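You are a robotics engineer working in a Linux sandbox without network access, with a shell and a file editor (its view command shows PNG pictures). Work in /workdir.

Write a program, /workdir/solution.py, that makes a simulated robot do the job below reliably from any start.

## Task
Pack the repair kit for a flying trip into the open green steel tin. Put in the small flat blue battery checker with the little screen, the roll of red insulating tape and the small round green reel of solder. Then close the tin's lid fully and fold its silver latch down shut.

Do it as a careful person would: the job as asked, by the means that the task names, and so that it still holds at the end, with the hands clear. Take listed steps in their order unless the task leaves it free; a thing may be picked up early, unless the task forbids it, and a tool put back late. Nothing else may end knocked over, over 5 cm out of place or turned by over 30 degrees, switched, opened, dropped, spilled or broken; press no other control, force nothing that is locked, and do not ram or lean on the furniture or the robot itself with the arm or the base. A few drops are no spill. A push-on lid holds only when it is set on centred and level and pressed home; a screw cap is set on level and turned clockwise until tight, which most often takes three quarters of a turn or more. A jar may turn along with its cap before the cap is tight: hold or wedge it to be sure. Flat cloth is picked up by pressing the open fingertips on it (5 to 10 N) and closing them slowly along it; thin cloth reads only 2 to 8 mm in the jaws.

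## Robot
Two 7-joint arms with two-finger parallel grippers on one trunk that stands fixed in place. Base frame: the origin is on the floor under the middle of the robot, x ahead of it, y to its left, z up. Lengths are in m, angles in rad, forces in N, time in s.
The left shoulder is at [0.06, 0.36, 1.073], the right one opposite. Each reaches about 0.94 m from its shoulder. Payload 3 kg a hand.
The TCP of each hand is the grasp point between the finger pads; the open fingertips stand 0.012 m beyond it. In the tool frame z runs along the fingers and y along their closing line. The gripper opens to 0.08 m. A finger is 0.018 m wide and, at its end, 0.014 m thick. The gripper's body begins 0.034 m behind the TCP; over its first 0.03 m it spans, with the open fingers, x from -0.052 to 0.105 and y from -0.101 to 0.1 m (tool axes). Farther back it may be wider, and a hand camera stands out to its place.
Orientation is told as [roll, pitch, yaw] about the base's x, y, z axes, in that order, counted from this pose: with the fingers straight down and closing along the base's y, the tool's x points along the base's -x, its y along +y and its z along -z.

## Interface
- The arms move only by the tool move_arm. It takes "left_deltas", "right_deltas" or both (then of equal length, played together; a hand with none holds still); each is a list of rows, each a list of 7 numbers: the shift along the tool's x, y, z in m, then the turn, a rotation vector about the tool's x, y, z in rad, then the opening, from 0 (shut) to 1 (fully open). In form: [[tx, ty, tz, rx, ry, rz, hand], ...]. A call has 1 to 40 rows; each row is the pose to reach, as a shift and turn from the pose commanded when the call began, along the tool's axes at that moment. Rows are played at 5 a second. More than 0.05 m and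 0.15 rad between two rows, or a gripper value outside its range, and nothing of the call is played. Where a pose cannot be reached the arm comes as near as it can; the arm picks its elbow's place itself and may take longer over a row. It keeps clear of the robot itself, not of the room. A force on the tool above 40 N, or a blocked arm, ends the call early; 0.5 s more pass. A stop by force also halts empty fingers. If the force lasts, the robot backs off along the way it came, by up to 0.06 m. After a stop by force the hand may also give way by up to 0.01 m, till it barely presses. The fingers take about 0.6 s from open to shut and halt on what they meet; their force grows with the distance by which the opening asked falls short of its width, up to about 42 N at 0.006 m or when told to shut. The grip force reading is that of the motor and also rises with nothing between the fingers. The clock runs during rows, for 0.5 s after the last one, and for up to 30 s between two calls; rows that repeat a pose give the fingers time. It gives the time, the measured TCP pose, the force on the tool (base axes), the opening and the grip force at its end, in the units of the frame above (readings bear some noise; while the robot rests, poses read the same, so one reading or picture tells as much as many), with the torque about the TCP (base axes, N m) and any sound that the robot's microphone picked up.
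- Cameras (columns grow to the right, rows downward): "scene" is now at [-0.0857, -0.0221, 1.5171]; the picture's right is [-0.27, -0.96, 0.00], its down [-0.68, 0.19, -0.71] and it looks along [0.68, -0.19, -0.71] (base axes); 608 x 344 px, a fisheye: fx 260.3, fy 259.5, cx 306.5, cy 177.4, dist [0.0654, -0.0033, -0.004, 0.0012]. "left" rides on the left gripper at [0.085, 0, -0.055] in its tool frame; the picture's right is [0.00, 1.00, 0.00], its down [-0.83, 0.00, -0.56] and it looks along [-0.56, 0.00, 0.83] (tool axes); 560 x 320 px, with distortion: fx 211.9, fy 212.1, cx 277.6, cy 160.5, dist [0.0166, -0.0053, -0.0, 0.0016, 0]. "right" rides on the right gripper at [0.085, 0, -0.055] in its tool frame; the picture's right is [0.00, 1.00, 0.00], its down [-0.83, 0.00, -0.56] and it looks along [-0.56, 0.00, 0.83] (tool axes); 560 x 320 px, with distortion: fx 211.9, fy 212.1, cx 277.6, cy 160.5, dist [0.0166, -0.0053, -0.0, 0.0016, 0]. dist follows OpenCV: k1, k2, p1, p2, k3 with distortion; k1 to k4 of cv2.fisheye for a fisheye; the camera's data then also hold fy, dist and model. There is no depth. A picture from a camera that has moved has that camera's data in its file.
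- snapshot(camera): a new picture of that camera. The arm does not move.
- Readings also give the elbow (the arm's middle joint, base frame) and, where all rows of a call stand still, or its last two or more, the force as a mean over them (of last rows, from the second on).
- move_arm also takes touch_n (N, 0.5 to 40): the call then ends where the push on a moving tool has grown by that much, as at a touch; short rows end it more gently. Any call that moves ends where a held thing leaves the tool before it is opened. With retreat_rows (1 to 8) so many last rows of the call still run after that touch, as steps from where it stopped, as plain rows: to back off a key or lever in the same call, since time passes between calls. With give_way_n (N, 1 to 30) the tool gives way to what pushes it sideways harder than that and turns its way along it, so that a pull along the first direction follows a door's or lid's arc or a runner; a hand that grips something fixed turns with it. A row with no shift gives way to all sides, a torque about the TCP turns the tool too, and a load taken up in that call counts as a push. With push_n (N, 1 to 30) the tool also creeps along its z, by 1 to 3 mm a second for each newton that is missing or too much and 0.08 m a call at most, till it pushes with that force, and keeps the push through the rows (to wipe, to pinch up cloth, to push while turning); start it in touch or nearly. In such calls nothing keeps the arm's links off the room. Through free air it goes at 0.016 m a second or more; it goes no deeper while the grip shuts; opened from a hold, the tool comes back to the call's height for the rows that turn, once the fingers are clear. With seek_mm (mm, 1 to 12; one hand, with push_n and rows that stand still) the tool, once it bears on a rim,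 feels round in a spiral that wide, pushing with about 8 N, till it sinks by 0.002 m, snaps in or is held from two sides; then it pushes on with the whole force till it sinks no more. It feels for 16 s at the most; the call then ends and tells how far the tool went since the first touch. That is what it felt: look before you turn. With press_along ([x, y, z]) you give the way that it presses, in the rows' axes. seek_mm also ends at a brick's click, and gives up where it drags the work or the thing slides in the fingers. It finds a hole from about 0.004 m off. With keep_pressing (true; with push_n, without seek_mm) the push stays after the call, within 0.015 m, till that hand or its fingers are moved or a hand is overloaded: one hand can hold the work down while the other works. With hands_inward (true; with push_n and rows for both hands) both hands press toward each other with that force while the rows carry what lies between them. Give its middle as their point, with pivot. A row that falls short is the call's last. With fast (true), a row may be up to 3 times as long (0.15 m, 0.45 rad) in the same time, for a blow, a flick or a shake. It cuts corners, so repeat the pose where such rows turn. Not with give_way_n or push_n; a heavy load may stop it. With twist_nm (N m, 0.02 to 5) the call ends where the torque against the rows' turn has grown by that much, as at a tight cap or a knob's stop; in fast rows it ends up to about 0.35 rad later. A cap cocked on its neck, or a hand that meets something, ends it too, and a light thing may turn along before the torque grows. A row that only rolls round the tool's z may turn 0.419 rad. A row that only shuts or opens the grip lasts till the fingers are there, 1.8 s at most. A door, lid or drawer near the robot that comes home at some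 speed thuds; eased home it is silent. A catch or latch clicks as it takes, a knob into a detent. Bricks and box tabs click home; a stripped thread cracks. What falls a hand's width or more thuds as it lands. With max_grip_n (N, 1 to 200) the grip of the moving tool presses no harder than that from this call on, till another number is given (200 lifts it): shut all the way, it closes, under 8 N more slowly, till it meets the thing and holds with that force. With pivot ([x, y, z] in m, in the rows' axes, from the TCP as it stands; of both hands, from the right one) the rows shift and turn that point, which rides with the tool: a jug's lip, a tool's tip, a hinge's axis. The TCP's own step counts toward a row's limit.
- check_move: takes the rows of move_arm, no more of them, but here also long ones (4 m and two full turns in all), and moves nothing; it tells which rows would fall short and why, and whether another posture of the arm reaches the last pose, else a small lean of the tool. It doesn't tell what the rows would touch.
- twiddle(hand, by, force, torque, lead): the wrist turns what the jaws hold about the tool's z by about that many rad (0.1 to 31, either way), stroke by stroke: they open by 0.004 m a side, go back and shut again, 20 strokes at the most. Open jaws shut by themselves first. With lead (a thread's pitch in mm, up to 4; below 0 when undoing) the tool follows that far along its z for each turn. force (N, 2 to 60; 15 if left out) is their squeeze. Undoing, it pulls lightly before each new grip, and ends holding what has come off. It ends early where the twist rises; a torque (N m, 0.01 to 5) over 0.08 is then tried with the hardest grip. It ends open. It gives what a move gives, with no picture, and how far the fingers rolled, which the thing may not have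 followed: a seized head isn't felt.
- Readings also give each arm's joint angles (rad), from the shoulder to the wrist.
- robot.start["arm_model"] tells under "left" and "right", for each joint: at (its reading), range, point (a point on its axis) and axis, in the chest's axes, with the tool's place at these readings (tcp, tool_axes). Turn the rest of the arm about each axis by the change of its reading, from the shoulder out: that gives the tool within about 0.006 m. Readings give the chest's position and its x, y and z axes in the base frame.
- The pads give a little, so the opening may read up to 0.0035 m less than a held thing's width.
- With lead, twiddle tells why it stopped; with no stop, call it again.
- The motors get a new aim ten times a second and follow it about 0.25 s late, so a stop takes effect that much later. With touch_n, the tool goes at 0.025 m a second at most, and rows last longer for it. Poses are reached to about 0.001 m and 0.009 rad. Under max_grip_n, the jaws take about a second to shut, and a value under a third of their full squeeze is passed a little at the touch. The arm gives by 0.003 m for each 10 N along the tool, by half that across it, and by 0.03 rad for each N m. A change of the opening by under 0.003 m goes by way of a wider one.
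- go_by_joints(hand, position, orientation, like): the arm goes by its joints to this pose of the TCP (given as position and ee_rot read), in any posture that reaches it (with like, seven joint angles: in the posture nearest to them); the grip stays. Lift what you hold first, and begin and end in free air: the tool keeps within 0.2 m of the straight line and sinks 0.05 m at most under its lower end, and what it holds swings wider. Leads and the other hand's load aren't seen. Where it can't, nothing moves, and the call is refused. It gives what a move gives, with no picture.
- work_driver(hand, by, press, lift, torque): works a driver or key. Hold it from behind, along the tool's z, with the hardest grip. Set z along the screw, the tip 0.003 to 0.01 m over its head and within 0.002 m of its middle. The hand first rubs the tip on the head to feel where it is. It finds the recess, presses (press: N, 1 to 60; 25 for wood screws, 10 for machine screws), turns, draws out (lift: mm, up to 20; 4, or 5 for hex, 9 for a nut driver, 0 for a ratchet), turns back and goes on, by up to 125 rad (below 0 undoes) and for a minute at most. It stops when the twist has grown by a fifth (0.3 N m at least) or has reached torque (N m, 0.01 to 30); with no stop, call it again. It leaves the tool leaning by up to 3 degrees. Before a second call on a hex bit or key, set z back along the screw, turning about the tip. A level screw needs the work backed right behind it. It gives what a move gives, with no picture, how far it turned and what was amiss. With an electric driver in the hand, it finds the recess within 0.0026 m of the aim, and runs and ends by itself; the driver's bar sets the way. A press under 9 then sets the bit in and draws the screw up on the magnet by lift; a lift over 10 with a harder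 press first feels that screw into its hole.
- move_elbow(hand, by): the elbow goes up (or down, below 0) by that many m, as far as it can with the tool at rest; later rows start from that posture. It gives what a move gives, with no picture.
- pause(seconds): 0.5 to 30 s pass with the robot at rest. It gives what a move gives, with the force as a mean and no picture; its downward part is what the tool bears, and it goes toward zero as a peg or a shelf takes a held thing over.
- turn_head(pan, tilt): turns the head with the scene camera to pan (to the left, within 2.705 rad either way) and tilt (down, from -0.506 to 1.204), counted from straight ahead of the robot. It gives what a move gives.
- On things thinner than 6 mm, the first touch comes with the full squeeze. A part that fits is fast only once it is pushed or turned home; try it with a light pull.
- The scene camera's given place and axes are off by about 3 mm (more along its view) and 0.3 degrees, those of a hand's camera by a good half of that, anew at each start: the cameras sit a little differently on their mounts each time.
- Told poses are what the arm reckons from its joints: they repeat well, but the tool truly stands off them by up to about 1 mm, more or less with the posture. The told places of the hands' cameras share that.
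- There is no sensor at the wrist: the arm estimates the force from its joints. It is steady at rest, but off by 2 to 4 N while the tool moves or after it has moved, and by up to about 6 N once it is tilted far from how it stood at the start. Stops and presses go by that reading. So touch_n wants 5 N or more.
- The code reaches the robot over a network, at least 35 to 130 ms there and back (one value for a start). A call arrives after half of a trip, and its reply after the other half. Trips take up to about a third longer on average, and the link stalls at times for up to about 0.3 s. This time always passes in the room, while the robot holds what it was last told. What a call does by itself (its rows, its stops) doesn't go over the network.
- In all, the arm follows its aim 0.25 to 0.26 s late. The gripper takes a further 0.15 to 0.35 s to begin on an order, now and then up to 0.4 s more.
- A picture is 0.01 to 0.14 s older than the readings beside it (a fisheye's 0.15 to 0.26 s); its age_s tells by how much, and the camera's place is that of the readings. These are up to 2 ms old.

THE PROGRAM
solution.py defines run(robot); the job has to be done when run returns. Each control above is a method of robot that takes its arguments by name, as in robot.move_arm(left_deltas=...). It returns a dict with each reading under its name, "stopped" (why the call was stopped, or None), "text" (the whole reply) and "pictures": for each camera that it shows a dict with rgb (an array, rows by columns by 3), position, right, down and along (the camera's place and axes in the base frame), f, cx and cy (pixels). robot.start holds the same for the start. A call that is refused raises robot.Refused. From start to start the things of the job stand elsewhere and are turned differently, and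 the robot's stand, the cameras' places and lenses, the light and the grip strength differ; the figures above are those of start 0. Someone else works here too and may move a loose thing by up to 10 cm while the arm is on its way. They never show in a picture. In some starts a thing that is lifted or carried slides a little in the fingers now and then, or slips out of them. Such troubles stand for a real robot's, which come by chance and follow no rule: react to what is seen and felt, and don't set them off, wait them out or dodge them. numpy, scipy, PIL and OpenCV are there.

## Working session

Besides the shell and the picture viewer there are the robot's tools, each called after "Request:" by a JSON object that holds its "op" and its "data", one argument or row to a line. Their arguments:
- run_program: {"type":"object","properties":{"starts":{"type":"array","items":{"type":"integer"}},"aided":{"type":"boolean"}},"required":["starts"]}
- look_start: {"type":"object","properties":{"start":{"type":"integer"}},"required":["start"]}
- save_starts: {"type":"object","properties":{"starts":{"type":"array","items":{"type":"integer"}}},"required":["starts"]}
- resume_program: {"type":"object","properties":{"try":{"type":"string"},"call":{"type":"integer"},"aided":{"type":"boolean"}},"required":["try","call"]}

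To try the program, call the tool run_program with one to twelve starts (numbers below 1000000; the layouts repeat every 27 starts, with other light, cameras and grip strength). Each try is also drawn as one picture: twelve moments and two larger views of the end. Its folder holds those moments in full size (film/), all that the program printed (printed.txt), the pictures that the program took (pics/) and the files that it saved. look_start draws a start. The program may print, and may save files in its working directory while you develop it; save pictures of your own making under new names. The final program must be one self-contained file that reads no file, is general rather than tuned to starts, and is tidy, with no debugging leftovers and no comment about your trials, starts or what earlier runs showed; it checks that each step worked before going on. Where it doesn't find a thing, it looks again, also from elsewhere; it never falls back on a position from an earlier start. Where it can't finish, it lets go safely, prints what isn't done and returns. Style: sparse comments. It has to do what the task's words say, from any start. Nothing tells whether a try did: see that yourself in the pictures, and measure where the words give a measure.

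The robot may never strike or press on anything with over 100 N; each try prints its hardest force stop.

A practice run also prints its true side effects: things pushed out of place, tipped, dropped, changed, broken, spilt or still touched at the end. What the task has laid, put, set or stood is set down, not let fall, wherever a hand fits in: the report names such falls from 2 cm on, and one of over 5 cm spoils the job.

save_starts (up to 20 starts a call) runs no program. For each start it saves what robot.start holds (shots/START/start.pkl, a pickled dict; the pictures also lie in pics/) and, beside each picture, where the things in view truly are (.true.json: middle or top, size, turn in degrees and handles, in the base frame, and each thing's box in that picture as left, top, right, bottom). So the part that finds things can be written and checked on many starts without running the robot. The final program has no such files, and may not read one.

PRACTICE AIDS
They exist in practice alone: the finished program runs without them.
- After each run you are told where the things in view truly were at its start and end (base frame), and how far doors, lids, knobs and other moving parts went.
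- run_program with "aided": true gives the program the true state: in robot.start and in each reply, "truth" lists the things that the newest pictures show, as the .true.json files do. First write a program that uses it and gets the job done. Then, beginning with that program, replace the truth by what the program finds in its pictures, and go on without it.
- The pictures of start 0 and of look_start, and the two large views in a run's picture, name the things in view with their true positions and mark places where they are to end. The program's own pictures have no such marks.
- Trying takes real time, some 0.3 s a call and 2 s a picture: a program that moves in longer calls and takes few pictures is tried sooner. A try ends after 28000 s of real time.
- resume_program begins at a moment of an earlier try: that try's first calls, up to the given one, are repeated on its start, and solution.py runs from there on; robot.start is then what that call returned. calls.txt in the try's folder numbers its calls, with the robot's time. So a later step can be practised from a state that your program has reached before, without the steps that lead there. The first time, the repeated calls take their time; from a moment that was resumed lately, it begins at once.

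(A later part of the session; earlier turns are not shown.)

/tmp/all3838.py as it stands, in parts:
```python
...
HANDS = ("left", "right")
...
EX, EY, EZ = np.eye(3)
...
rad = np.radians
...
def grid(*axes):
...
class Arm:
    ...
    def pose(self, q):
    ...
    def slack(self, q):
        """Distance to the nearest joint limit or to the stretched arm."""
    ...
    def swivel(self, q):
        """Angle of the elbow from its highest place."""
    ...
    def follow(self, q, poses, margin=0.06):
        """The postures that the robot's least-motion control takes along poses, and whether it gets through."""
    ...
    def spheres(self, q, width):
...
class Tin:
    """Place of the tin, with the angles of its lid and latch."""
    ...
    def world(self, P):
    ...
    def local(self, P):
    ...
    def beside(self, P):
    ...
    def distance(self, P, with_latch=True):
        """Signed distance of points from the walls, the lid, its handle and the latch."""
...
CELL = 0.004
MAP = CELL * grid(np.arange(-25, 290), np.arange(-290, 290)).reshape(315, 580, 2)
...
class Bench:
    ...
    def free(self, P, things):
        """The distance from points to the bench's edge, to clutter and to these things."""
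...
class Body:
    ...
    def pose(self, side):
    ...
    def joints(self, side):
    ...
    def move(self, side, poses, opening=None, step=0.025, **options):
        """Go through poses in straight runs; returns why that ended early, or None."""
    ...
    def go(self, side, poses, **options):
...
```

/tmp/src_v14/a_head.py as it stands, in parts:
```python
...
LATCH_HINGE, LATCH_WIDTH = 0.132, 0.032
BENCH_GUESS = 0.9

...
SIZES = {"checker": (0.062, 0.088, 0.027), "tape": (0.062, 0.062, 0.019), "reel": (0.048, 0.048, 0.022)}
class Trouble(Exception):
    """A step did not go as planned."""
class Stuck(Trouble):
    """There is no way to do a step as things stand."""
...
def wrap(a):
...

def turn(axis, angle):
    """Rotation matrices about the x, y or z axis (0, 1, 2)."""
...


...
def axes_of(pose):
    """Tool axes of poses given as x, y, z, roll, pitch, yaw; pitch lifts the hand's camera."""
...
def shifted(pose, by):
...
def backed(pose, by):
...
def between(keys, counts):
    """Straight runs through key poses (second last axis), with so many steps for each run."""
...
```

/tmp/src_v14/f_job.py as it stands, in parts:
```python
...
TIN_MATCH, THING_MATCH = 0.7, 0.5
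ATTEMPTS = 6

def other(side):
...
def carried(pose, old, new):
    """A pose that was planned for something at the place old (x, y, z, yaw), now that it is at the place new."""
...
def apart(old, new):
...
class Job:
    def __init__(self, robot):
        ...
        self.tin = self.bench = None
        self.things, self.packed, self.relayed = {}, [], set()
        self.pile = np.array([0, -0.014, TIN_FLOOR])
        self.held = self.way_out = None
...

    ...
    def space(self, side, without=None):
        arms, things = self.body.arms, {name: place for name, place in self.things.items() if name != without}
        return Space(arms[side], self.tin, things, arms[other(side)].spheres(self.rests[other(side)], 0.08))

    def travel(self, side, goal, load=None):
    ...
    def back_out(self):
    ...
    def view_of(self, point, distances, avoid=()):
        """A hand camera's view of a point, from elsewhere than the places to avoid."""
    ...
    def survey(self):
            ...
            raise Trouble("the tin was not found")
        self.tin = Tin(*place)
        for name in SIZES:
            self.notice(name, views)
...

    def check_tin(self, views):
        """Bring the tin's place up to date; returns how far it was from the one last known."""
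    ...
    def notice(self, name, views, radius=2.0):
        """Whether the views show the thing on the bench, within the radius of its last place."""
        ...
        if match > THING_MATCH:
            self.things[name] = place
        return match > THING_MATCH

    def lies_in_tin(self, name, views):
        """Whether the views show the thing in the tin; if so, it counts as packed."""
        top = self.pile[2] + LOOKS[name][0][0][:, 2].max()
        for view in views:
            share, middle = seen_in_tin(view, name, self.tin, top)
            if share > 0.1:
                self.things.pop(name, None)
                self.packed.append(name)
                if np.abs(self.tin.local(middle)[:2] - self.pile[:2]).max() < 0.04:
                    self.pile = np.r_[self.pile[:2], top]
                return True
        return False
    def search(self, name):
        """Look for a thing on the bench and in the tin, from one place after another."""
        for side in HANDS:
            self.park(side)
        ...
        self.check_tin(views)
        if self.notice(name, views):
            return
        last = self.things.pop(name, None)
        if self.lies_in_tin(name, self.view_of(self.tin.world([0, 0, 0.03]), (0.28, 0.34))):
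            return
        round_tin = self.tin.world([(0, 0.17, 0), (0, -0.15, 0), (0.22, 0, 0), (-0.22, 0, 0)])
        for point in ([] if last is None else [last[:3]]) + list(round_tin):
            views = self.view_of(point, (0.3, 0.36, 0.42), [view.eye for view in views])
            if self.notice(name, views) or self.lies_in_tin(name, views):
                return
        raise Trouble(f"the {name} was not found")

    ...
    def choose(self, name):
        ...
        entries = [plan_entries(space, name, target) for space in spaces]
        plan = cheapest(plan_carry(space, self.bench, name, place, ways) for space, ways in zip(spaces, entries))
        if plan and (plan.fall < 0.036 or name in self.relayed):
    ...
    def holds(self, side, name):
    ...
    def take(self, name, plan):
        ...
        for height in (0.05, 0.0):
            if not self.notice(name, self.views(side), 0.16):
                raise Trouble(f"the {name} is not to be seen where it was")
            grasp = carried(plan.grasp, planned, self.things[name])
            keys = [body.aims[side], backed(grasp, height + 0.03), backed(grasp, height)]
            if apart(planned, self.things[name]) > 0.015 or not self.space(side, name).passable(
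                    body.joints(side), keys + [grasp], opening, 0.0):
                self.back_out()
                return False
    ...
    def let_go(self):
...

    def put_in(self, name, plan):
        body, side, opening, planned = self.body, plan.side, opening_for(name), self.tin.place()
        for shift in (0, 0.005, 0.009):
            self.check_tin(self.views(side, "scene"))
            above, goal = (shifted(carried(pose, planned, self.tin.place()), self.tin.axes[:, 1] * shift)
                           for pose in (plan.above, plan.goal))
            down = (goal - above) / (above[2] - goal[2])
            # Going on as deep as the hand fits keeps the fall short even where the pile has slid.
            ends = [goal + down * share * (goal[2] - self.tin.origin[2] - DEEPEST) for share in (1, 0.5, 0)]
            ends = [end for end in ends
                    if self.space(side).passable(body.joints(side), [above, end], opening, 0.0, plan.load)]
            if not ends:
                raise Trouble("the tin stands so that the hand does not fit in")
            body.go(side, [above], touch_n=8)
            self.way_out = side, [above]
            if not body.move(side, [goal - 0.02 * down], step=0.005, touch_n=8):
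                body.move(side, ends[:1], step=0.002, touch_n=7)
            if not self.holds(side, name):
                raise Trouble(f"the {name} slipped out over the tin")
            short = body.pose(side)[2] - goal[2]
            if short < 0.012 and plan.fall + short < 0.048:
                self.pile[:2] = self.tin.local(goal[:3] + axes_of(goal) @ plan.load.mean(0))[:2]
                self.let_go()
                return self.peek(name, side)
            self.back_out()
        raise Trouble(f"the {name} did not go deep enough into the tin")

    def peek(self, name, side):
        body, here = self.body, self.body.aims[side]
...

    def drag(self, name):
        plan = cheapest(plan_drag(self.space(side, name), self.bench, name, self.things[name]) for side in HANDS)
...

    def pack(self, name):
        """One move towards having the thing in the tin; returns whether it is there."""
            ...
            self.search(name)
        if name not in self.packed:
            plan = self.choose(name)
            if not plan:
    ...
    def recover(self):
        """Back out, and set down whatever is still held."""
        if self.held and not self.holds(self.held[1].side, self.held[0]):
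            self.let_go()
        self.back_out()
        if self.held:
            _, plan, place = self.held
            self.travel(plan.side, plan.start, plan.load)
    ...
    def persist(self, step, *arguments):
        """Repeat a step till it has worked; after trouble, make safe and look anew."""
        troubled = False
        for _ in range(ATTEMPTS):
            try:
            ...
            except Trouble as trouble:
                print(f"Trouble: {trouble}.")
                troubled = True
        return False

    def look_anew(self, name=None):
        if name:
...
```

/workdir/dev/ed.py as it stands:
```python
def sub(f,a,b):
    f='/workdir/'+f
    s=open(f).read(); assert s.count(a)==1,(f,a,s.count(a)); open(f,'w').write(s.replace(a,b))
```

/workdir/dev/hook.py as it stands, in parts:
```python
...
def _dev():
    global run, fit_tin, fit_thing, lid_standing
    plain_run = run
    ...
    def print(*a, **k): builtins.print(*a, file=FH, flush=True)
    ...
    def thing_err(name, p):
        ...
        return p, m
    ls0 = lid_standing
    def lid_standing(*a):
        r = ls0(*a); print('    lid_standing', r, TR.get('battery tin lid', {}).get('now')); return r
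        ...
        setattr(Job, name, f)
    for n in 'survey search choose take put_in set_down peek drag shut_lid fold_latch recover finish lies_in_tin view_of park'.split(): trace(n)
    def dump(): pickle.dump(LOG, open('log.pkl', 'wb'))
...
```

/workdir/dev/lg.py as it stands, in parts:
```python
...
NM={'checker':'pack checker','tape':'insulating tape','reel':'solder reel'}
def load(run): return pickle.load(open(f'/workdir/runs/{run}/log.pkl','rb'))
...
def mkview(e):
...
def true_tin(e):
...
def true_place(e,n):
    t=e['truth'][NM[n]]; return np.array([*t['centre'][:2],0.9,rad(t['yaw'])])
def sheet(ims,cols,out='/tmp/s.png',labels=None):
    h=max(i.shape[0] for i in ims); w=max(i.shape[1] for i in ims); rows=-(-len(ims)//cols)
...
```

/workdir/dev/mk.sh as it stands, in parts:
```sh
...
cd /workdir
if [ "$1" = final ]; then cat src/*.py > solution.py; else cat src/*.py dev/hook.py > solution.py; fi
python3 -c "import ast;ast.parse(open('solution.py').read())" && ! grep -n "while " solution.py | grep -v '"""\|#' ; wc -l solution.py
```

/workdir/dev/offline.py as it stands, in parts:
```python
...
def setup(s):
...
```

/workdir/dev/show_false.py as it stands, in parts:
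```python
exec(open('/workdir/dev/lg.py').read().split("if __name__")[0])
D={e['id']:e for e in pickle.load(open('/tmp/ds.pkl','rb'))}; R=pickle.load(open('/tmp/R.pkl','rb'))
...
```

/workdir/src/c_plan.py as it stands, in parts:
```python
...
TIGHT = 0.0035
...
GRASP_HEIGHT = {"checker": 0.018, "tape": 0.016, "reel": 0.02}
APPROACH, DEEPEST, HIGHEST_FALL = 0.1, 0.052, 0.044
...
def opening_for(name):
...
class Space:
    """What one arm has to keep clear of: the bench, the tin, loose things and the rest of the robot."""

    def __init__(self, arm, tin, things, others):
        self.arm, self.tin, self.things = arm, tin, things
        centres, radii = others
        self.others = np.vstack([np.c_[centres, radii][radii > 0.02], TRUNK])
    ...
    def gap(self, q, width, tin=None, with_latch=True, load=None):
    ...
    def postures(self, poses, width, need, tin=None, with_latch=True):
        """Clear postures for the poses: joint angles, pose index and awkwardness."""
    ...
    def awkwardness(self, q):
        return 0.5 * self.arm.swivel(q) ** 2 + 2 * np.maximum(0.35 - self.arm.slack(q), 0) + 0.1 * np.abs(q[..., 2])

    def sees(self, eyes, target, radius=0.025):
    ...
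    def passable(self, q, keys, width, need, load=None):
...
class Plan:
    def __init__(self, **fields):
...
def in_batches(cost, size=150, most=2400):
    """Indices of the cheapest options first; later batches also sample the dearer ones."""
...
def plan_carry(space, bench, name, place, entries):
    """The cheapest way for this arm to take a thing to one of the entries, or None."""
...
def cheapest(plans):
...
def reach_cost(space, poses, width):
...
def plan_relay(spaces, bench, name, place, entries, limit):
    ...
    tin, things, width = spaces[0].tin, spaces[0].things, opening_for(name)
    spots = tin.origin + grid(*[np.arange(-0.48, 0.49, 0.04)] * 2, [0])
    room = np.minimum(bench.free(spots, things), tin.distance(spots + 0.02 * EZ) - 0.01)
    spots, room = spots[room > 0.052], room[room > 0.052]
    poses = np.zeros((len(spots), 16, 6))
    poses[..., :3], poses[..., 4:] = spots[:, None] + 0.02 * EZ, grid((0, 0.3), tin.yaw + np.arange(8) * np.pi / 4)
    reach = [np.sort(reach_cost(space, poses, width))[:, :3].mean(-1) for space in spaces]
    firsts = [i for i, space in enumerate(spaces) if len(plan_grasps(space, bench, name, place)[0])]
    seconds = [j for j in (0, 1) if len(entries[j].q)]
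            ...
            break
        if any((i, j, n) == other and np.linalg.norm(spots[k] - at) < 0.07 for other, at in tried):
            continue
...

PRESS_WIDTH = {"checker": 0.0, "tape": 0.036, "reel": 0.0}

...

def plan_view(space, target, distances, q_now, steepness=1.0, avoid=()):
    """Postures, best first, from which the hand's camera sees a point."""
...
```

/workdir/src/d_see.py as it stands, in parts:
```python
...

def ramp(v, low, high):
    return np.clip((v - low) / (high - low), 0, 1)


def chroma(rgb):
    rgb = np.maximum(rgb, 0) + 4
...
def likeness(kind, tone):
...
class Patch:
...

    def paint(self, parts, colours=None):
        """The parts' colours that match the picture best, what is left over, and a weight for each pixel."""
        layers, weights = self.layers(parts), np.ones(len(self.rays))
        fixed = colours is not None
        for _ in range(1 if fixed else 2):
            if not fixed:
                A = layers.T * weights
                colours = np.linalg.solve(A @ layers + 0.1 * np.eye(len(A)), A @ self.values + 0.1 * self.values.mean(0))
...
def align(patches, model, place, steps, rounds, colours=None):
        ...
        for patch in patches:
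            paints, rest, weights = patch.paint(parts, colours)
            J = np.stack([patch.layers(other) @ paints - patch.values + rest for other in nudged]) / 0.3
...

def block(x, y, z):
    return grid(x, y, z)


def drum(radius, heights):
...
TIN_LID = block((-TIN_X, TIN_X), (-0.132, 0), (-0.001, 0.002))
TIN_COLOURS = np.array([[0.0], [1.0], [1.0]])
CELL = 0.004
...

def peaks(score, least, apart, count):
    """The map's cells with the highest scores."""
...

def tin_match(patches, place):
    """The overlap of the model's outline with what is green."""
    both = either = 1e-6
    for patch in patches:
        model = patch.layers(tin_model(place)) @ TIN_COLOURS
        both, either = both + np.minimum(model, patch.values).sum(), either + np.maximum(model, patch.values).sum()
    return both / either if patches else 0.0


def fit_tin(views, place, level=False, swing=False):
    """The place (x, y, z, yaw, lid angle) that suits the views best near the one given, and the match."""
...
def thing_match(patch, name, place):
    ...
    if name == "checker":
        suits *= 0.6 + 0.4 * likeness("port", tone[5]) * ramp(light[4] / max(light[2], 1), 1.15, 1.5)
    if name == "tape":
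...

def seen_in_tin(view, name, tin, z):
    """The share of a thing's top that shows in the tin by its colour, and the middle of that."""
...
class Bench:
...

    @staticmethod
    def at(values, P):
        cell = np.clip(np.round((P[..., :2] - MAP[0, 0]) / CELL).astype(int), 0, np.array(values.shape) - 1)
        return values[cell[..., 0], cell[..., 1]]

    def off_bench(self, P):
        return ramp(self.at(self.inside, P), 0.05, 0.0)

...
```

```bash
cd /workdir && cat > /tmp/t.py <<'E'
import sys; sys.path.insert(0,'dev')
from offline import *
ims=[]
for s,n in ((20,'reel'),(8,'checker'),(17,'tape'),(24,'reel')):
    arms,tin,things,park,B=setup(s); th={k:v for k,v in things.items() if list(things).index(k)>list(things).index(n)}
    sp=[Space(arms[h],tin,th,arms[o].spheres(park[o],0.08)) for h,o in zip(HANDS,HANDS[::-1])]
    spots = tin.origin + grid(*[np.arange(-0.48, 0.49, 0.02)] * 2, [0])
    room = np.minimum(B.free(spots, th), tin.distance(spots + 0.02 * EZ) - 0.01)
    spots=spots[room>0.035]; room=room[room>0.035]
    A=grid(rad([-20,0,20,38]), tin.yaw + np.arange(12) * np.pi / 6)
    poses = np.zeros((len(spots), len(A), 6)); poses[..., :3], poses[..., 4:] = spots[:, None] + 0.02 * EZ, A
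    t0=time.time(); R=[np.isfinite(reach_cost(x,poses,0.07)).sum(-1) for x in sp]; print(len(spots),time.time()-t0)
    im=cv2.resize((np.clip(B.room/0.1,0,1)*120).astype(np.uint8),None,fx=3,fy=3)[...,None].repeat(3,2)
    px=lambda p:tuple(map(int,((p[:2]-MAP[0,0])/CELL*3)[::-1]))
    for p,a,b,r in zip(spots,*R,room): cv2.circle(im,px(p),6 if r>.052 else 3,(int(min(a,4)*63),255*int(a>0 and b>0),int(min(b,4)*63)),-1)
    cv2.polylines(im,[np.array([px(p) for p in tin.world([(-.11,.065,0),(-.11,-.065,0),(.11,-.065,0),(.11,.065,0)])])],False,(0,255,0),2)
    for p in things.values(): cv2.circle(im,px(p),20,(255,255,0),1)
    ims.append(im[400:,400:1350][::-1,::-1])
cv2.imwrite('/tmp/s.png',np.vstack([np.hstack(ims[:2]),np.hstack(ims[2:])]))
E
python3 /tmp/t.py
```

```text
430 10.643045425415039
428 9.330011129379272
381 11.742111921310425
420 10.135135412216187
```

View /tmp/s.png

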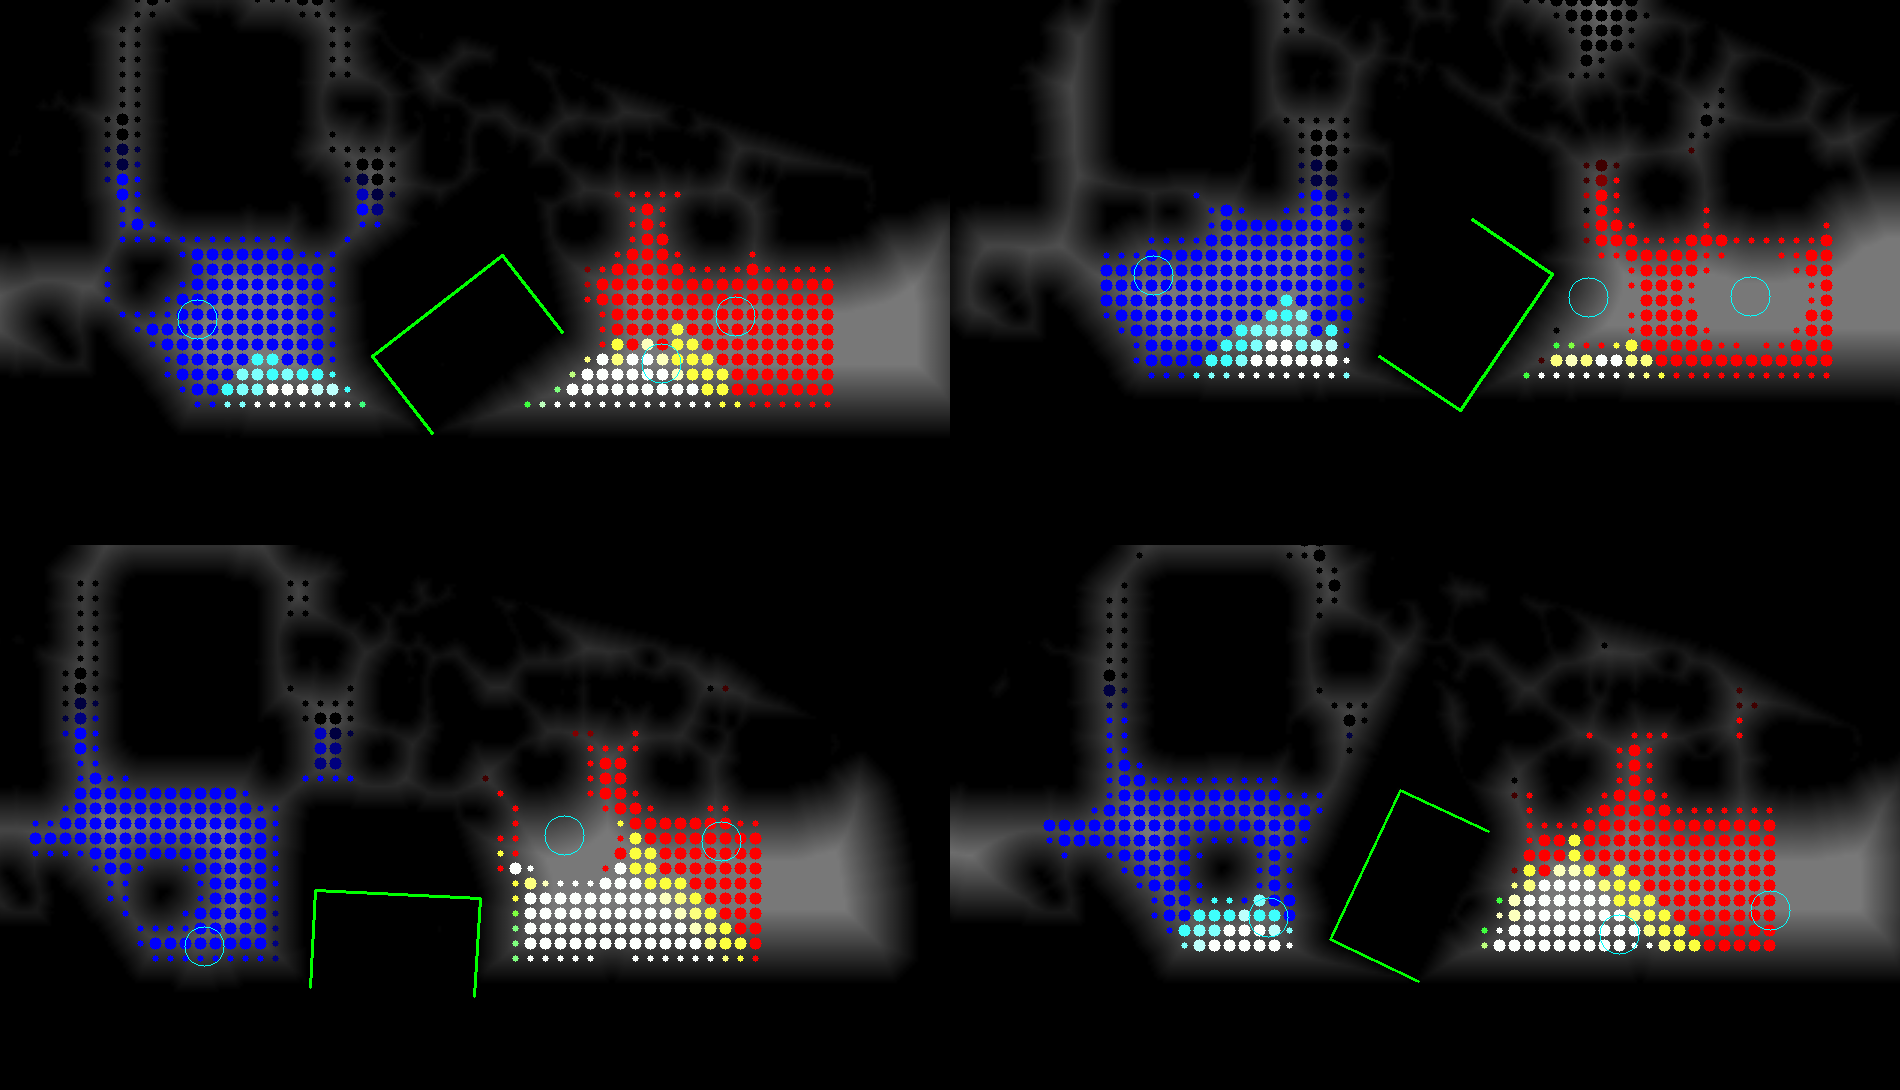

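```bash
cd /workdir && cat > /tmp/e.py <<'E'
import sys; sys.path.insert(0,'/workdir/dev')
from ed import sub
P='src/c_plan.py'
sub(P,'np.arange(-0.48, 0.49, 0.04)','np.arange(-0.45, 0.46, 0.025)')
sub(P,'''    poses = np.zeros((len(spots), 16, 6))
    poses[..., :3], poses[..., 4:] = spots[:, None] + 0.02 * EZ, grid((0, 0.3), tin.yaw + np.arange(8) * np.pi / 4)
    reach = [np.sort(reach_cost(space, poses, width))[:, :3].mean(-1) for space in spaces]
''','''    poses = np.zeros((len(spots), 24, 6))
    poses[..., :3], poses[..., 4:] = spots[:, None] + 0.02 * EZ, grid(rad([-20, 0, 20]), np.arange(8) * np.pi / 4)
    reach = [np.sort(reach_cost(space, poses, width) + np.abs(poses[..., 4]))[:, :2].mean(-1) for space in spaces]
''')
sub(P,'np.linalg.norm(spots[k] - at) < 0.07','np.linalg.norm(spots[k] - at) < 0.045')
sub(P,'''    def __init__(self, arm, tin, things, others):
        self.arm, self.tin, self.things = arm, tin, things
''','''    def __init__(self, arm, tin, things, others, shunned=()):
        self.arm, self.tin, self.things, self.shunned = arm, tin, things, shunned
''')
sub(P,'''        return 0.5 * self.arm.swivel(q) ** 2 + 2 * np.maximum(0.35 - self.arm.slack(q), 0) + 0.1 * np.abs(q[..., 2])
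''','''        cost = 0.5 * self.arm.swivel(q) ** 2 + 2 * np.maximum(0.35 - self.arm.slack(q), 0) + 0.1 * np.abs(q[..., 2])
        for failed in self.shunned:
            (p, R), (at, axes) = self.arm.pose(q), self.arm.pose(failed)
            cost = cost + 1.5 * ramp((R * axes).sum((-1, -2)), 2.6, 3) * (np.linalg.norm(p - at, axis=-1) < 0.16)
        return cost
''')
sub('src/d_see.py','''def ramp(v, low, high):
    return np.clip((v - low) / (high - low), 0, 1)


''','')
sub('src/a_head.py','''def turn(axis''','''def ramp(v, low, high):
    return np.clip((v - low) / (high - low), 0, 1)


def turn(axis''')
E
python3 /tmp/e.py; export OMP_NUM_THREADS=1 OPENBLAS_NUM_THREADS=1; python3 dev/offline.py 17 8 > /tmp/o0.txt & python3 dev/offline.py 20 24 > /tmp/o1.txt; wait; cat /tmp/o0.txt /tmp/o1.txt
```

```text
start 17 yaw 87
   checker  left c=4.5 fall=26/1 g_p=30 rel=[  0. -18.] hops=2 zmax=1.14 xmin=0.63 5.3s
   tape     none -> relay  right c=3.7 fall=2/2 g_p=0 rel=[0. 0.] hops=1 zmax=1.08 xmin=0.65 [ 0.65 -0.11  0.9   1.52] 13.9s
   tape     left c=3.4 fall=28/22 g_p=0 rel=[  0. -18.] hops=2 zmax=1.11 xmin=0.65 16.0s
   reel     left c=2.6 fall=3/3 g_p=-20 rel=[  0. -18.] hops=2 zmax=1.16 xmin=0.63 5.8s
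start 8 yaw -34
   checker  left c=6.2 fall=38/35 g_p=0 rel=[-8.  0.] hops=3 zmax=1.27 xmin=0.66 -> relay  left c=5.6 fall=2/2 g_p=-10 rel=[ -0. -10.] hops=1 zmax=1.08 xmin=0.71 [ 0.71  0.18  0.9  -1.38] 11.0s
   checker  right c=5.0 fall=30/19 g_p=-20 rel=[0. 0.] hops=4 zmax=1.24 xmin=0.67 13.2s
   tape     right c=1.9 fall=16/16 g_p=0 rel=[0. 0.] hops=2 zmax=1.09 xmin=0.73 2.8s
   reel     right c=0.9 fall=3/3 g_p=0 rel=[0. 0.] hops=2 zmax=1.08 xmin=0.73 2.9s
start 20 yaw 128
   checker  left c=5.4 fall=31/3 g_p=30 rel=[  4. -21.] hops=2 zmax=1.13 xmin=0.70 3.3s
   tape     left c=5.9 fall=33/33 g_p=-20 rel=[  0. -21.] hops=4 zmax=1.30 xmin=0.63 2.1s
   reel     none -> relay  right c=3.9 fall=2/2 g_p=20 rel=[ 0. 20.] hops=3 zmax=1.21 xmin=0.63 [0.63 0.19 0.9  2.23] 11.4s
   reel     left c=2.6 fall=12/7 g_p=0 rel=[  0. -21.] hops=2 zmax=1.12 xmin=0.63 12.7s
start 24 yaw 155
   checker  left c=3.6 fall=22/10 g_p=-20 rel=[0. 0.] hops=2 zmax=1.11 xmin=0.71 4.6s
   tape     left c=4.2 fall=16/11 g_p=-20 rel=[ 0. -6.] hops=4 zmax=1.32 xmin=0.61 3.7s
   reel     none -> relay  right c=2.7 fall=2/2 g_p=-10 rel=[  0. -10.] hops=2 zmax=1.32 xmin=0.63 [0.63 0.2  0.9  2.71] 12.7s
   reel     left c=1.4 fall=3/1 g_p=0 rel=[ 0. -9.] hops=2 zmax=1.11 xmin=0.63 13.9s
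```

```bash
cd /workdir && cat > /tmp/e.py <<'E'
import sys; sys.path.insert(0,'/workdir/dev')
from ed import sub
P='src/c_plan.py'; S='src/d_see.py'; J='src/f_job.py'
s=open('/workdir/'+P).read()
i,j=s.index('PRESS_WIDTH = '),s.index('def plan_view')
s=s[:i]+'''def plan_stroke(space, bench, point, width, shifts, shift_cost):
    """A way to bring the fingertips down to a point and on by one of the shifts, or None."""
    angles = grid((0,) if width else rad([-12, 0, 12]), rad([-20, -10, 0, 15, 30]), rad(np.arange(0, 360, 15)))
    poses = np.c_[np.tile(point, (len(angles), 1)), angles]
    poses = shifted(backed(poses, 0.012), 0.009 * np.abs(np.sin(angles[:, 1:2])) * EZ)
    q, index, awkward = space.postures(poses, width, TIGHT + 0.002)
    a, b = grid(np.arange(len(q)), np.arange(len(shifts))).astype(int).T
    cost = (awkward + np.abs(poses[index, 3:5]) @ [3, 1.5] + bench.crowding(poses[index], width))[a] + shift_cost[b]
    for batch in in_batches(cost):
        first = poses[index[a[batch]]]
        last = shifted(first, shifts[b[batch]])
        keys = np.stack([backed(first, 0.08), first, last, backed(last, 0.08)], 1)
        back, ok_back = space.arm.follow(q[a[batch]], between(keys[:, 1::-1], [3]))
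        path, ok = space.arm.follow(q[a[batch]], between(keys[:, 1:], [4, 3]))
        ok &= ok_back & (space.gap(np.concatenate([back, path], 1), width) > TIGHT).all(-1)
        if ok.any():
            k = ok.argmax()
            return Plan(side=space.arm.side, cost=cost[batch[k]], keys=keys[k], start=back[k, -1], width=width)
    return None


def plan_drag(space, bench, name, place):
    """A stroke that draws a thing out of a tight place with the fingertips pressed on its top, or None."""
    tin = space.tin
    length, heading = grid((0.05, 0.08, 0.11), rad(np.arange(0, 360, 20))).T
    shifts = length[:, None] * turn(2, heading)[:, :, 0]
    track = place[:3] + shifts[:, None] * np.linspace(0, 1, 6)[:, None]
    room = np.minimum(bench.free(track, space.things), tin.distance(track + 0.01 * EZ))
    open_air = np.minimum(tin.distance(track[:, -1] + 0.05 * EZ), tin.distance(track[:, -1] + 0.25 * EZ))
    cost = 20 * np.maximum(0.15 - open_air, 0) + 30 * np.maximum(0.07 - room[:, -1], 0) + 3 * length
    cost[room[:, 1:].min(-1) < min(room[0, 0] - 0.002, 0.045)] = np.inf
    top = place[:3] + turn(2, place[3]) @ ([0, -0.006, 0.02] if name == "checker" else [0, 0, SIZES[name][2]])
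    return plan_stroke(space, bench, top, 0.036 * (name == "tape"), shifts, cost)


def plan_topple(space, bench, place, height):
    """A stroke that tips a thing which stands on edge over onto its face, or None."""
    plans = []
    for way in turn(2, place[3] + np.array([0, np.pi]))[:, :, 0]:
        lands = place[:3] + (0.015 + 0.6 * height) * way
        room = min(bench.free(lands, space.things), space.tin.distance(lands + 0.02 * EZ))
        cost = 40 * max(0.09 - room, 0) + 20 * bench.off_bench(lands)
        point = place[:3] - 0.042 * way + 0.7 * height * EZ
        plans.append(plan_stroke(space, bench, point, 0.0, way[None] * (0.03 + 0.4 * height), np.array([cost])))
    return cheapest(plans)


'''+s[j:]
open('/workdir/'+P,'w').write(s)

sub(S,'suits *= 0.6 + 0.4 * likeness','suits *= 0.7 + 0.3 * likeness')
sub(S,'''def tin_match(patches, place):
    """The overlap of the model's outline with what is green."""
    both = either = 1e-6
    for patch in patches:
        model = patch.layers(tin_model(place)) @ TIN_COLOURS
        both, either = both + np.minimum(model, patch.values).sum(), either + np.maximum(model, patch.values).sum()
    return both / either if patches else 0.0


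''','')
sub(S,'''def block(x, y, z):
    return grid(x, y, z)
''','''def overlap(patches, parts):
    """How far the outline of the parts agrees with what the patches mark, from 0 to 1."""
    both, either = 0.0, 1e-6
    for patch in patches:
        model = 1 - patch.layers(parts)[:, :1]
        both, either = both + np.minimum(model, patch.values).sum(), either + np.maximum(model, patch.values).sum()
    return both / either
''')
s=open('/workdir/'+S).read().replace('block(','grid(').replace('tin_match(patches, place)','overlap(patches, tin_model(place))').replace('TIN_COLOURS','OUTLINE')
open('/workdir/'+S,'w').write(s)
sub(S,'colours=None):\n    """Move','outline=False):\n    """Move')
sub(S,'patch.paint(parts, colours)','patch.paint(parts, outline)')
sub(S,'''    def paint(self, parts, colours=None):
        """The parts' colours that match the picture best, what is left over, and a weight for each pixel."""
        layers, weights = self.layers(parts), np.ones(len(self.rays))
        fixed = colours is not None
        for _ in range(1 if fixed else 2):
            if not fixed:
''','''    def paint(self, parts, outline=False):
        """The parts' colours that match the picture best, what is left over, and a weight for each pixel."""
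        layers, weights = self.layers(parts), np.ones(len(self.rays))
        colours = np.c_[[0.0] + [1.0] * len(parts)]
        for _ in range(1 if outline else 2):
            if not outline:
''')
sub(S,'OUTLINE = np.array([[0.0], [1.0], [1.0]])\n','')
s=open('/workdir/'+S).read().replace(', OUTLINE)',', outline=True)'); open('/workdir/'+S,'w').write(s)
sub(S,'''def seen_in_tin(''','''def blot(view, name, z, region):
    """The filled outline of the largest patch of the thing's colour over a region of the map, and its place."""
    reach = (z + 0.025 - view.eye[2]) / np.minimum(view.rays[..., 2], -0.05)
    points = view.eye + reach[..., None] * view.rays
    coloured = ndimage.binary_opening((likeness(name, view.tone) > 0.5) & ~view.covered)
    labels, count = ndimage.label(ndimage.binary_dilation(coloured, iterations=4))
    areas = np.bincount(labels.ravel(), (coloured * on_map(region, points) * (reach / view.focal[0]) ** 2).ravel())
    if not count or areas.max() < 0.0003:
        return None, None
    own = coloured & (labels == areas.argmax())
    image = np.zeros(own.shape + (1,), np.float32)
    cv2.fillConvexPoly(image, cv2.convexHull(np.argwhere(own)[:, ::-1].astype(np.int32)), 1)
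    return image, np.r_[points[own].mean(0)[:2], z]


def find_upright(view, name, tin, region):
    """The place and height of a thing that stands on edge, with its faces towards the yaw; or None."""
    image, middle = blot(view, name, tin.origin[2], region)
    if image is None:
        return None
    stances, fits = [np.eye(3), turn(1, np.pi / 2)] + [turn(1, np.pi / 2) @ turn(2, np.pi / 2)] * (name == "checker"), []
    patch = Patch(view, image, [middle + drum(0.06, (0, 0.09))], 0.003, 0.01, tin)
    for stance in stances:
        body = (LOOKS[name][0][0] - LOOKS[name][0][0].mean(0)) @ stance.T
        body[:, 2] -= body[:, 2].min()

        def model(place):
            return [place[:3] + body @ turn(2, place[3]).T]

        for yaw in rad(np.arange(0, 180, 30)):
            place = align([patch], model, np.r_[middle, yaw], np.array([0.003, 0.003, 0, 0.08]), 10, outline=True)
            fits.append((overlap([patch], model(place)), place, body[:, 2].max()))
    match, place, height = max(fits, key=lambda fit: fit[0])
    return (place, height) if match > 0.65 and height > 0.03 else None


def seen_in_tin(''')
sub(S,'''    @staticmethod
    def at(values, P):
        cell = np.clip(np.round((P[..., :2] - MAP[0, 0]) / CELL).astype(int), 0, np.array(values.shape) - 1)
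        return values[cell[..., 0], cell[..., 1]]

''','')
sub(S,'''def peaks(''','''def on_map(values, P):
    cell = np.clip(np.round((P[..., :2] - MAP[0, 0]) / CELL).astype(int), 0, np.array(values.shape) - 1)
    return values[cell[..., 0], cell[..., 1]]


def peaks(''')
s=open('/workdir/'+S).read().replace('self.at(','on_map('); open('/workdir/'+S,'w').write(s)

sub(J,'ATTEMPTS = 6','ATTEMPTS = 10')
sub(J,'''        self.things, self.packed, self.relayed = {}, [], set()
''','''        self.things, self.upright, self.packed, self.relayed = {}, {}, [], set()
        self.shunned = {side: [] for side in HANDS}
''')
sub(J,'''        return Space(arms[side], self.tin, things, arms[other(side)].spheres(self.rests[other(side)], 0.08))
''','''        resting = arms[other(side)].spheres(self.rests[other(side)], 0.08)
        return Space(arms[side], self.tin, things, resting, self.shunned[side])
''')
sub(J,'''        self.tin = Tin(*place)
        for name in SIZES:''','''        if abs(place[2] - BENCH_HEIGHT) < 0.008:
            place, _ = fit_tin(views, np.r_[place[:2], BENCH_HEIGHT, place[3:]])
        self.tin = Tin(*place)
        for name in SIZES:''')
for f in (J,'src/a_head.py'):
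    s=open('/workdir/'+f).read().replace('BENCH_GUESS','BENCH_HEIGHT'); open('/workdir/'+f,'w').write(s)
sub(J,'''            self.things[name] = place
        return match > THING_MATCH
''','''            self.things[name] = place
            self.upright.pop(name, None)
        return match > THING_MATCH

    def notice_upright(self, name, views):
        """Whether the views show the thing standing on edge where the bench was bare."""
        region = (self.bench.clutter > CELL) & (self.bench.inside > 0) & IN_REACH
        for view in views:
            found = find_upright(view, name, self.tin, region)
            if found and self.tin.beside(found[0][:3]):
                self.things[name], self.upright[name] = found
                return True
        return False
''')
sub(J,'''        if self.notice(name, views):
            return
        last = self.things.pop(name, None)
        if self.lies_in_tin(name, self.view_of(self.tin.world([0, 0, 0.03]), (0.28, 0.34))):
            return
        round_tin = self.tin.world([(0, 0.17, 0), (0, -0.15, 0), (0.22, 0, 0), (-0.22, 0, 0)])
        for point in ([] if last is None else [last[:3]]) + list(round_tin):
            views = self.view_of(point, (0.3, 0.36, 0.42), [view.eye for view in views])
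            if self.notice(name, views) or self.lies_in_tin(name, views):
                return
''','''        if self.notice(name, views):
            return
        points = list(self.tin.world([(0, 0, 0.03), (0, 0.17, 0), (0, -0.15, 0), (0.24, 0, 0), (-0.24, 0, 0)]))
        if self.notice_upright(name, views) or name in self.things:
            last = self.things.pop(name)[:3]
            points.insert(0 if self.tin.beside(last) else 1, last)
        for point in points:
            views = self.view_of(point, (0.28, 0.34, 0.4), [view.eye for view in views])
            if self.notice(name, views) or self.lies_in_tin(name, views) or self.notice_upright(name, views):
                return
''')
sub(J,'''        plan = cheapest(plan_carry(space''','''        lowest = np.concatenate([ways.poses[:, 2] for ways in entries] + [[np.inf]]).min()
        if lowest - target.rest > HIGHEST_FALL + (0.04 if name == "checker" else GRASP_HEIGHT[name]):
            raise Stuck(f"neither hand gets the {name} deep enough into the tin")
        plan = cheapest(plan_carry(space''')
sub(J,'''            if not self.notice(name, self.views(side), 0.16):
                raise Trouble(f"the {name} is not to be seen where it was")
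''','''            views = self.views(side)
            if not (self.notice(name, views, 0.16) or self.notice_upright(name, views)):
                raise Trouble(f"the {name} is not to be seen where it was")
''')
sub(J,'''            if apart(planned, self.things[name]) > 0.015 or not self.space(side, name).passable(
                    body.joints(side), keys + [grasp], opening, 0.0):
''','''            moved = apart(planned, self.things[name]) > 0.015 or name in self.upright
            if moved or not self.space(side, name).passable(body.joints(side), keys + [grasp], opening, 0.0):
''')
s=open('/workdir/'+J).read()
i,j=s.index('    def put_in('),s.index('    def peek(')
s=s[:i]+'''    def put_in(self, name, plan):
        body, side, opening, planned = self.body, plan.side, opening_for(name), self.tin.place()
        for aside in (0, 0.008, -0.005):
            self.check_tin(self.views(side, "scene"))
            above, goal = (carried(pose, planned, self.tin.place()) for pose in (plan.above, plan.goal))
            down = (goal - above) / (above[2] - goal[2])
            way_in = shifted([above, goal - 0.035 * down], aside * self.tin.axes[:, 1])
            # Going on as deep as the hand fits keeps the fall short even where the pile has slid.
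            ends = [goal + down * share * (goal[2] - self.tin.origin[2] - DEEPEST) for share in (1, 0.5, 0)]
            ends = [end for end in ends if self.space(side).passable(
                body.joints(side), [*way_in, goal - 0.02 * down, end], opening, -0.001, plan.load)]
            if not ends:
                continue
            body.go(side, way_in[:1], touch_n=8)
            self.way_out = side, [way_in[0]]
            if not body.move(side, [way_in[1], goal - 0.02 * down], step=0.005, touch_n=8):
                self.way_out = side, [goal - 0.02 * down, above]
                body.move(side, ends[:1], step=0.002, touch_n=7)
            if not self.holds(side, name):
                raise Trouble(f"the {name} slipped out over the tin")
            if plan.fall + body.pose(side)[2] - goal[2] < np.clip(plan.fall + 0.012, 0.03, 0.048):
                self.pile[:2] = self.tin.local(goal[:3] + axes_of(goal) @ plan.load.mean(0))[:2]
                self.let_go()
                return self.peek(name, side)
            self.back_out()
        raise Trouble(f"the {name} did not go deep enough into the tin")

'''+s[j:]
i,j=s.index('    def drag('),s.index('    def pack(')
s=s[:i]+'''    def aim_stroke(self, name, plans, notice):
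        """Hover before the best of the strokes and look; its hand and poses, or None where the thing is elsewhere."""
        plan, planned = cheapest(plans), self.things[name]
        if not plan:
            raise Stuck(f"no way was found to take the {name} into the tin")
        self.reach(plan.side, plan.start, plan.width)
        if not notice(name, self.views(plan.side)):
            raise Trouble(f"the {name} is not to be seen where it was")
        place = self.things[name].copy()
        place[3] = planned[3] + wrap(2 * (place[3] - planned[3])) / 2
        if apart(planned, place) > 0.02:
            return None
        keys = [carried(pose, planned, place) for pose in plan.keys]
        self.way_out = plan.side, keys[:1]
        self.body.go(plan.side, [backed(keys[1], 0.05), backed(keys[1], 0.012)], step=0.005, touch_n=8)
        return plan.side, keys

    def drag(self, name):
        plans = [plan_drag(self.space(side, name), self.bench, name, self.things[name]) for side in HANDS]
        aimed = self.aim_stroke(name, plans, self.notice)
        if aimed:
            body, (side, (_, first, last, leave)) = self.body, aimed
            if not body.move(side, [backed(first, -0.008)], step=0.0015, touch_n=6):
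                raise Trouble(f"the fingertips missed the {name}")
            body.move(side, [shifted(body.aims[side], last[:3] - first[:3])], step=0.005, push_n=7)
            self.way_out = side, [backed(body.aims[side], 0.03), leave]
            self.things[name] = self.things[name] + np.r_[last[:2] - first[:2], 0, 0]
            self.back_out()

    def topple(self, name):
        plans = [plan_topple(self.space(side, name), self.bench, self.things[name], self.upright[name]) for side in HANDS]
        aimed = self.aim_stroke(name, plans, self.notice_upright)
        if aimed:
            side, keys = aimed
            self.body.move(side, keys[1:3], step=0.005, touch_n=8)
            self.way_out = side, keys[3:]
            self.back_out()
            self.search(name)

'''+s[j:]
open('/workdir/'+J,'w').write(s)
sub(J,'''        if name not in self.packed:
            plan = self.choose(name)''','''        if name in self.upright:
            self.topple(name)
        elif name not in self.packed:
            plan = self.choose(name)''')
sub(J,'''        """Look for a thing on the bench and in the tin, from one place after another."""
''','''        """Look for a thing on the bench and in the tin, from one place after another."""
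''')
sub(J,'''            last = self.things.pop(name)[:3]
''','''            last, _ = self.things.pop(name)[:3], self.upright.pop(name, None)
''')
sub(J,'''        if self.held and not self.holds(self.held[1].side, self.held[0]):
            self.let_go()
''','''        if self.held and not self.holds(self.held[1].side, self.held[0]):
            name, plan, place = self.held
            self.things[name] = np.r_[self.body.pose(plan.side)[:2], place[2:]]
            self.let_go()
''')
sub(J,'''                print(f"Trouble: {trouble}.")
                troubled = True
''','''                print(f"Trouble: {trouble}.")
                troubled = True
                for side in HANDS:
                    self.shunned[side].append(self.body.joints(side))
''')
sub(J,'''        troubled = False
        for _ in range(ATTEMPTS):''','''        troubled, self.shunned = False, {side: [] for side in HANDS}
        for _ in range(ATTEMPTS):''')
sub('dev/hook.py',"'survey search choose take put_in set_down peek drag shut_lid","'survey search choose take put_in set_down peek drag topple shut_lid")
sub('dev/hook.py',"global run, fit_tin,","global run, find_upright, fit_tin,")
sub('dev/hook.py',"    ls0 = lid_standing\n","""    fu0 = find_upright
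    def find_upright(view, name, *a):
        r = fu0(view, name, *a); print('    upright', name, r, thing_err(name, r and r[0])); return r
    ls0 = lid_standing
""")
E
python3 /tmp/e.py && dev/mk.sh dev && cat > /tmp/t.py <<'E'
exec(open('/workdir/dev/lg.py').read().split("if __name__")[0])
L=load('014_start26'); tin=true_tin(L[5])
B=Bench([mkview(e) for e in L[:6]],tin,{n:true_place(L[5],n) for n in NM})
region=(B.clutter>CELL)&(B.inside>0)&IN_REACH
ims=[];lab=[]
for k,e in enumerate(L[:48]):
    t=e['truth']['pack checker']
    if t['centre'][2]>0.93 and not e['held'] and len(ims)<12:
        v=mkview(e); im,mid=blot(v,'checker',0.9,region); t0=time.time(); r=find_upright(v,'checker',tin,region)
        print(k,e['cam'],t['centre'],t['yaw'],t['size'],mid,r,round(time.time()-t0,1),'flat',find_thing([v],'checker',0.9,tin,region))
        if im is not None:
            x=255*(v.rgb/255)**.7; cv2.drawContours(x,cv2.findContours((im[...,0]>0).astype(np.uint8),0,1)[0],-1,(255,0,255),1); ims.append(x); lab.append(k)
sheet(ims,3,labels=lab)
E
python3 /tmp/t.py
```

```text
443:            while chain[-1] != 1:
1873 solution.py
8 scene [0.305, 0.709, 0.944] -54.0 [0.062, 0.088, 0.027] [0.967 0.667 0.9  ] None 0.1 flat (None, 0.0)
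9 left [0.305, 0.709, 0.944] -54.0 [0.062, 0.088, 0.027] [0.314 0.734 0.9  ] (array([0.307, 0.715, 0.9  , 0.573]), np.float64(0.088)) 0.2 flat (None, 0.0)
10 right [0.305, 0.709, 0.944] -54.0 [0.062, 0.088, 0.027] [0.958 0.619 0.9  ] (array([0.944, 0.614, 0.9  , 1.527]), np.float64(0.062)) 0.2 flat (None, 0.0)
11 left [0.305, 0.709, 0.944] -54.0 [0.062, 0.088, 0.027] [0.302 0.734 0.9  ] (array([0.307, 0.713, 0.9  , 0.603]), np.float64(0.088)) 0.2 flat (None, 0.0)
12 left [0.305, 0.709, 0.944] -54.0 [0.062, 0.088, 0.027] None None 0.0 flat (None, 0.0)
13 left [0.305, 0.709, 0.944] -54.0 [0.062, 0.088, 0.027] [0.306 0.722 0.9  ] (array([0.308, 0.711, 0.9  , 0.655]), np.float64(0.088)) 0.1 flat (None, 0.0)
14 left [0.305, 0.709, 0.944] -54.0 [0.062, 0.088, 0.027] [0.302 0.678 0.9  ] (array([0.299, 0.726, 0.9  , 0.563]), np.float64(0.062)) 0.2 flat (None, 0.0)
15 left [0.305, 0.709, 0.944] -54.0 [0.062, 0.088, 0.027] [0.289 0.713 0.9  ] (array([0.303, 0.712, 0.9  , 0.637]), np.float64(0.088)) 0.2 flat (None, 0.0)
16 scene [0.305, 0.709, 0.944] -54.0 [0.062, 0.088, 0.027] [0.967 0.667 0.9  ] None 0.1 flat (array([0.905, 0.657, 0.9  , 2.36 ]), np.float64(0.13947243685610652))
17 left [0.305, 0.709, 0.944] -54.0 [0.062, 0.088, 0.027] [0.313 0.734 0.9  ] (array([0.307, 0.715, 0.9  , 0.579]), np.float64(0.088)) 0.2 flat (None, 0.0)
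18 right [0.305, 0.709, 0.944] -54.0 [0.062, 0.088, 0.027] [0.96  0.621 0.9  ] (array([0.946, 0.615, 0.9  , 1.554]), np.float64(0.062)) 0.1 flat (None, 0.0)
19 left [0.305, 0.709, 0.944] -54.0 [0.062, 0.088, 0.027] [0.302 0.734 0.9  ] (array([0.306, 0.713, 0.9  , 0.606]), np.float64(0.088)) 0.2 flat (None, 0.0)
20 left [0.305, 0.709, 0.944] -54.0 [0.062, 0.088, 0.027] None None 0.0 flat (None, 0.0)
21 left [0.305, 0.709, 0.944] -54.0 [0.062, 0.088, 0.027] [0.307 0.722 0.9  ] (array([0.308, 0.711, 0.9  , 0.645]), np.float64(0.088)) 0.1 flat (None, 0.0)
```

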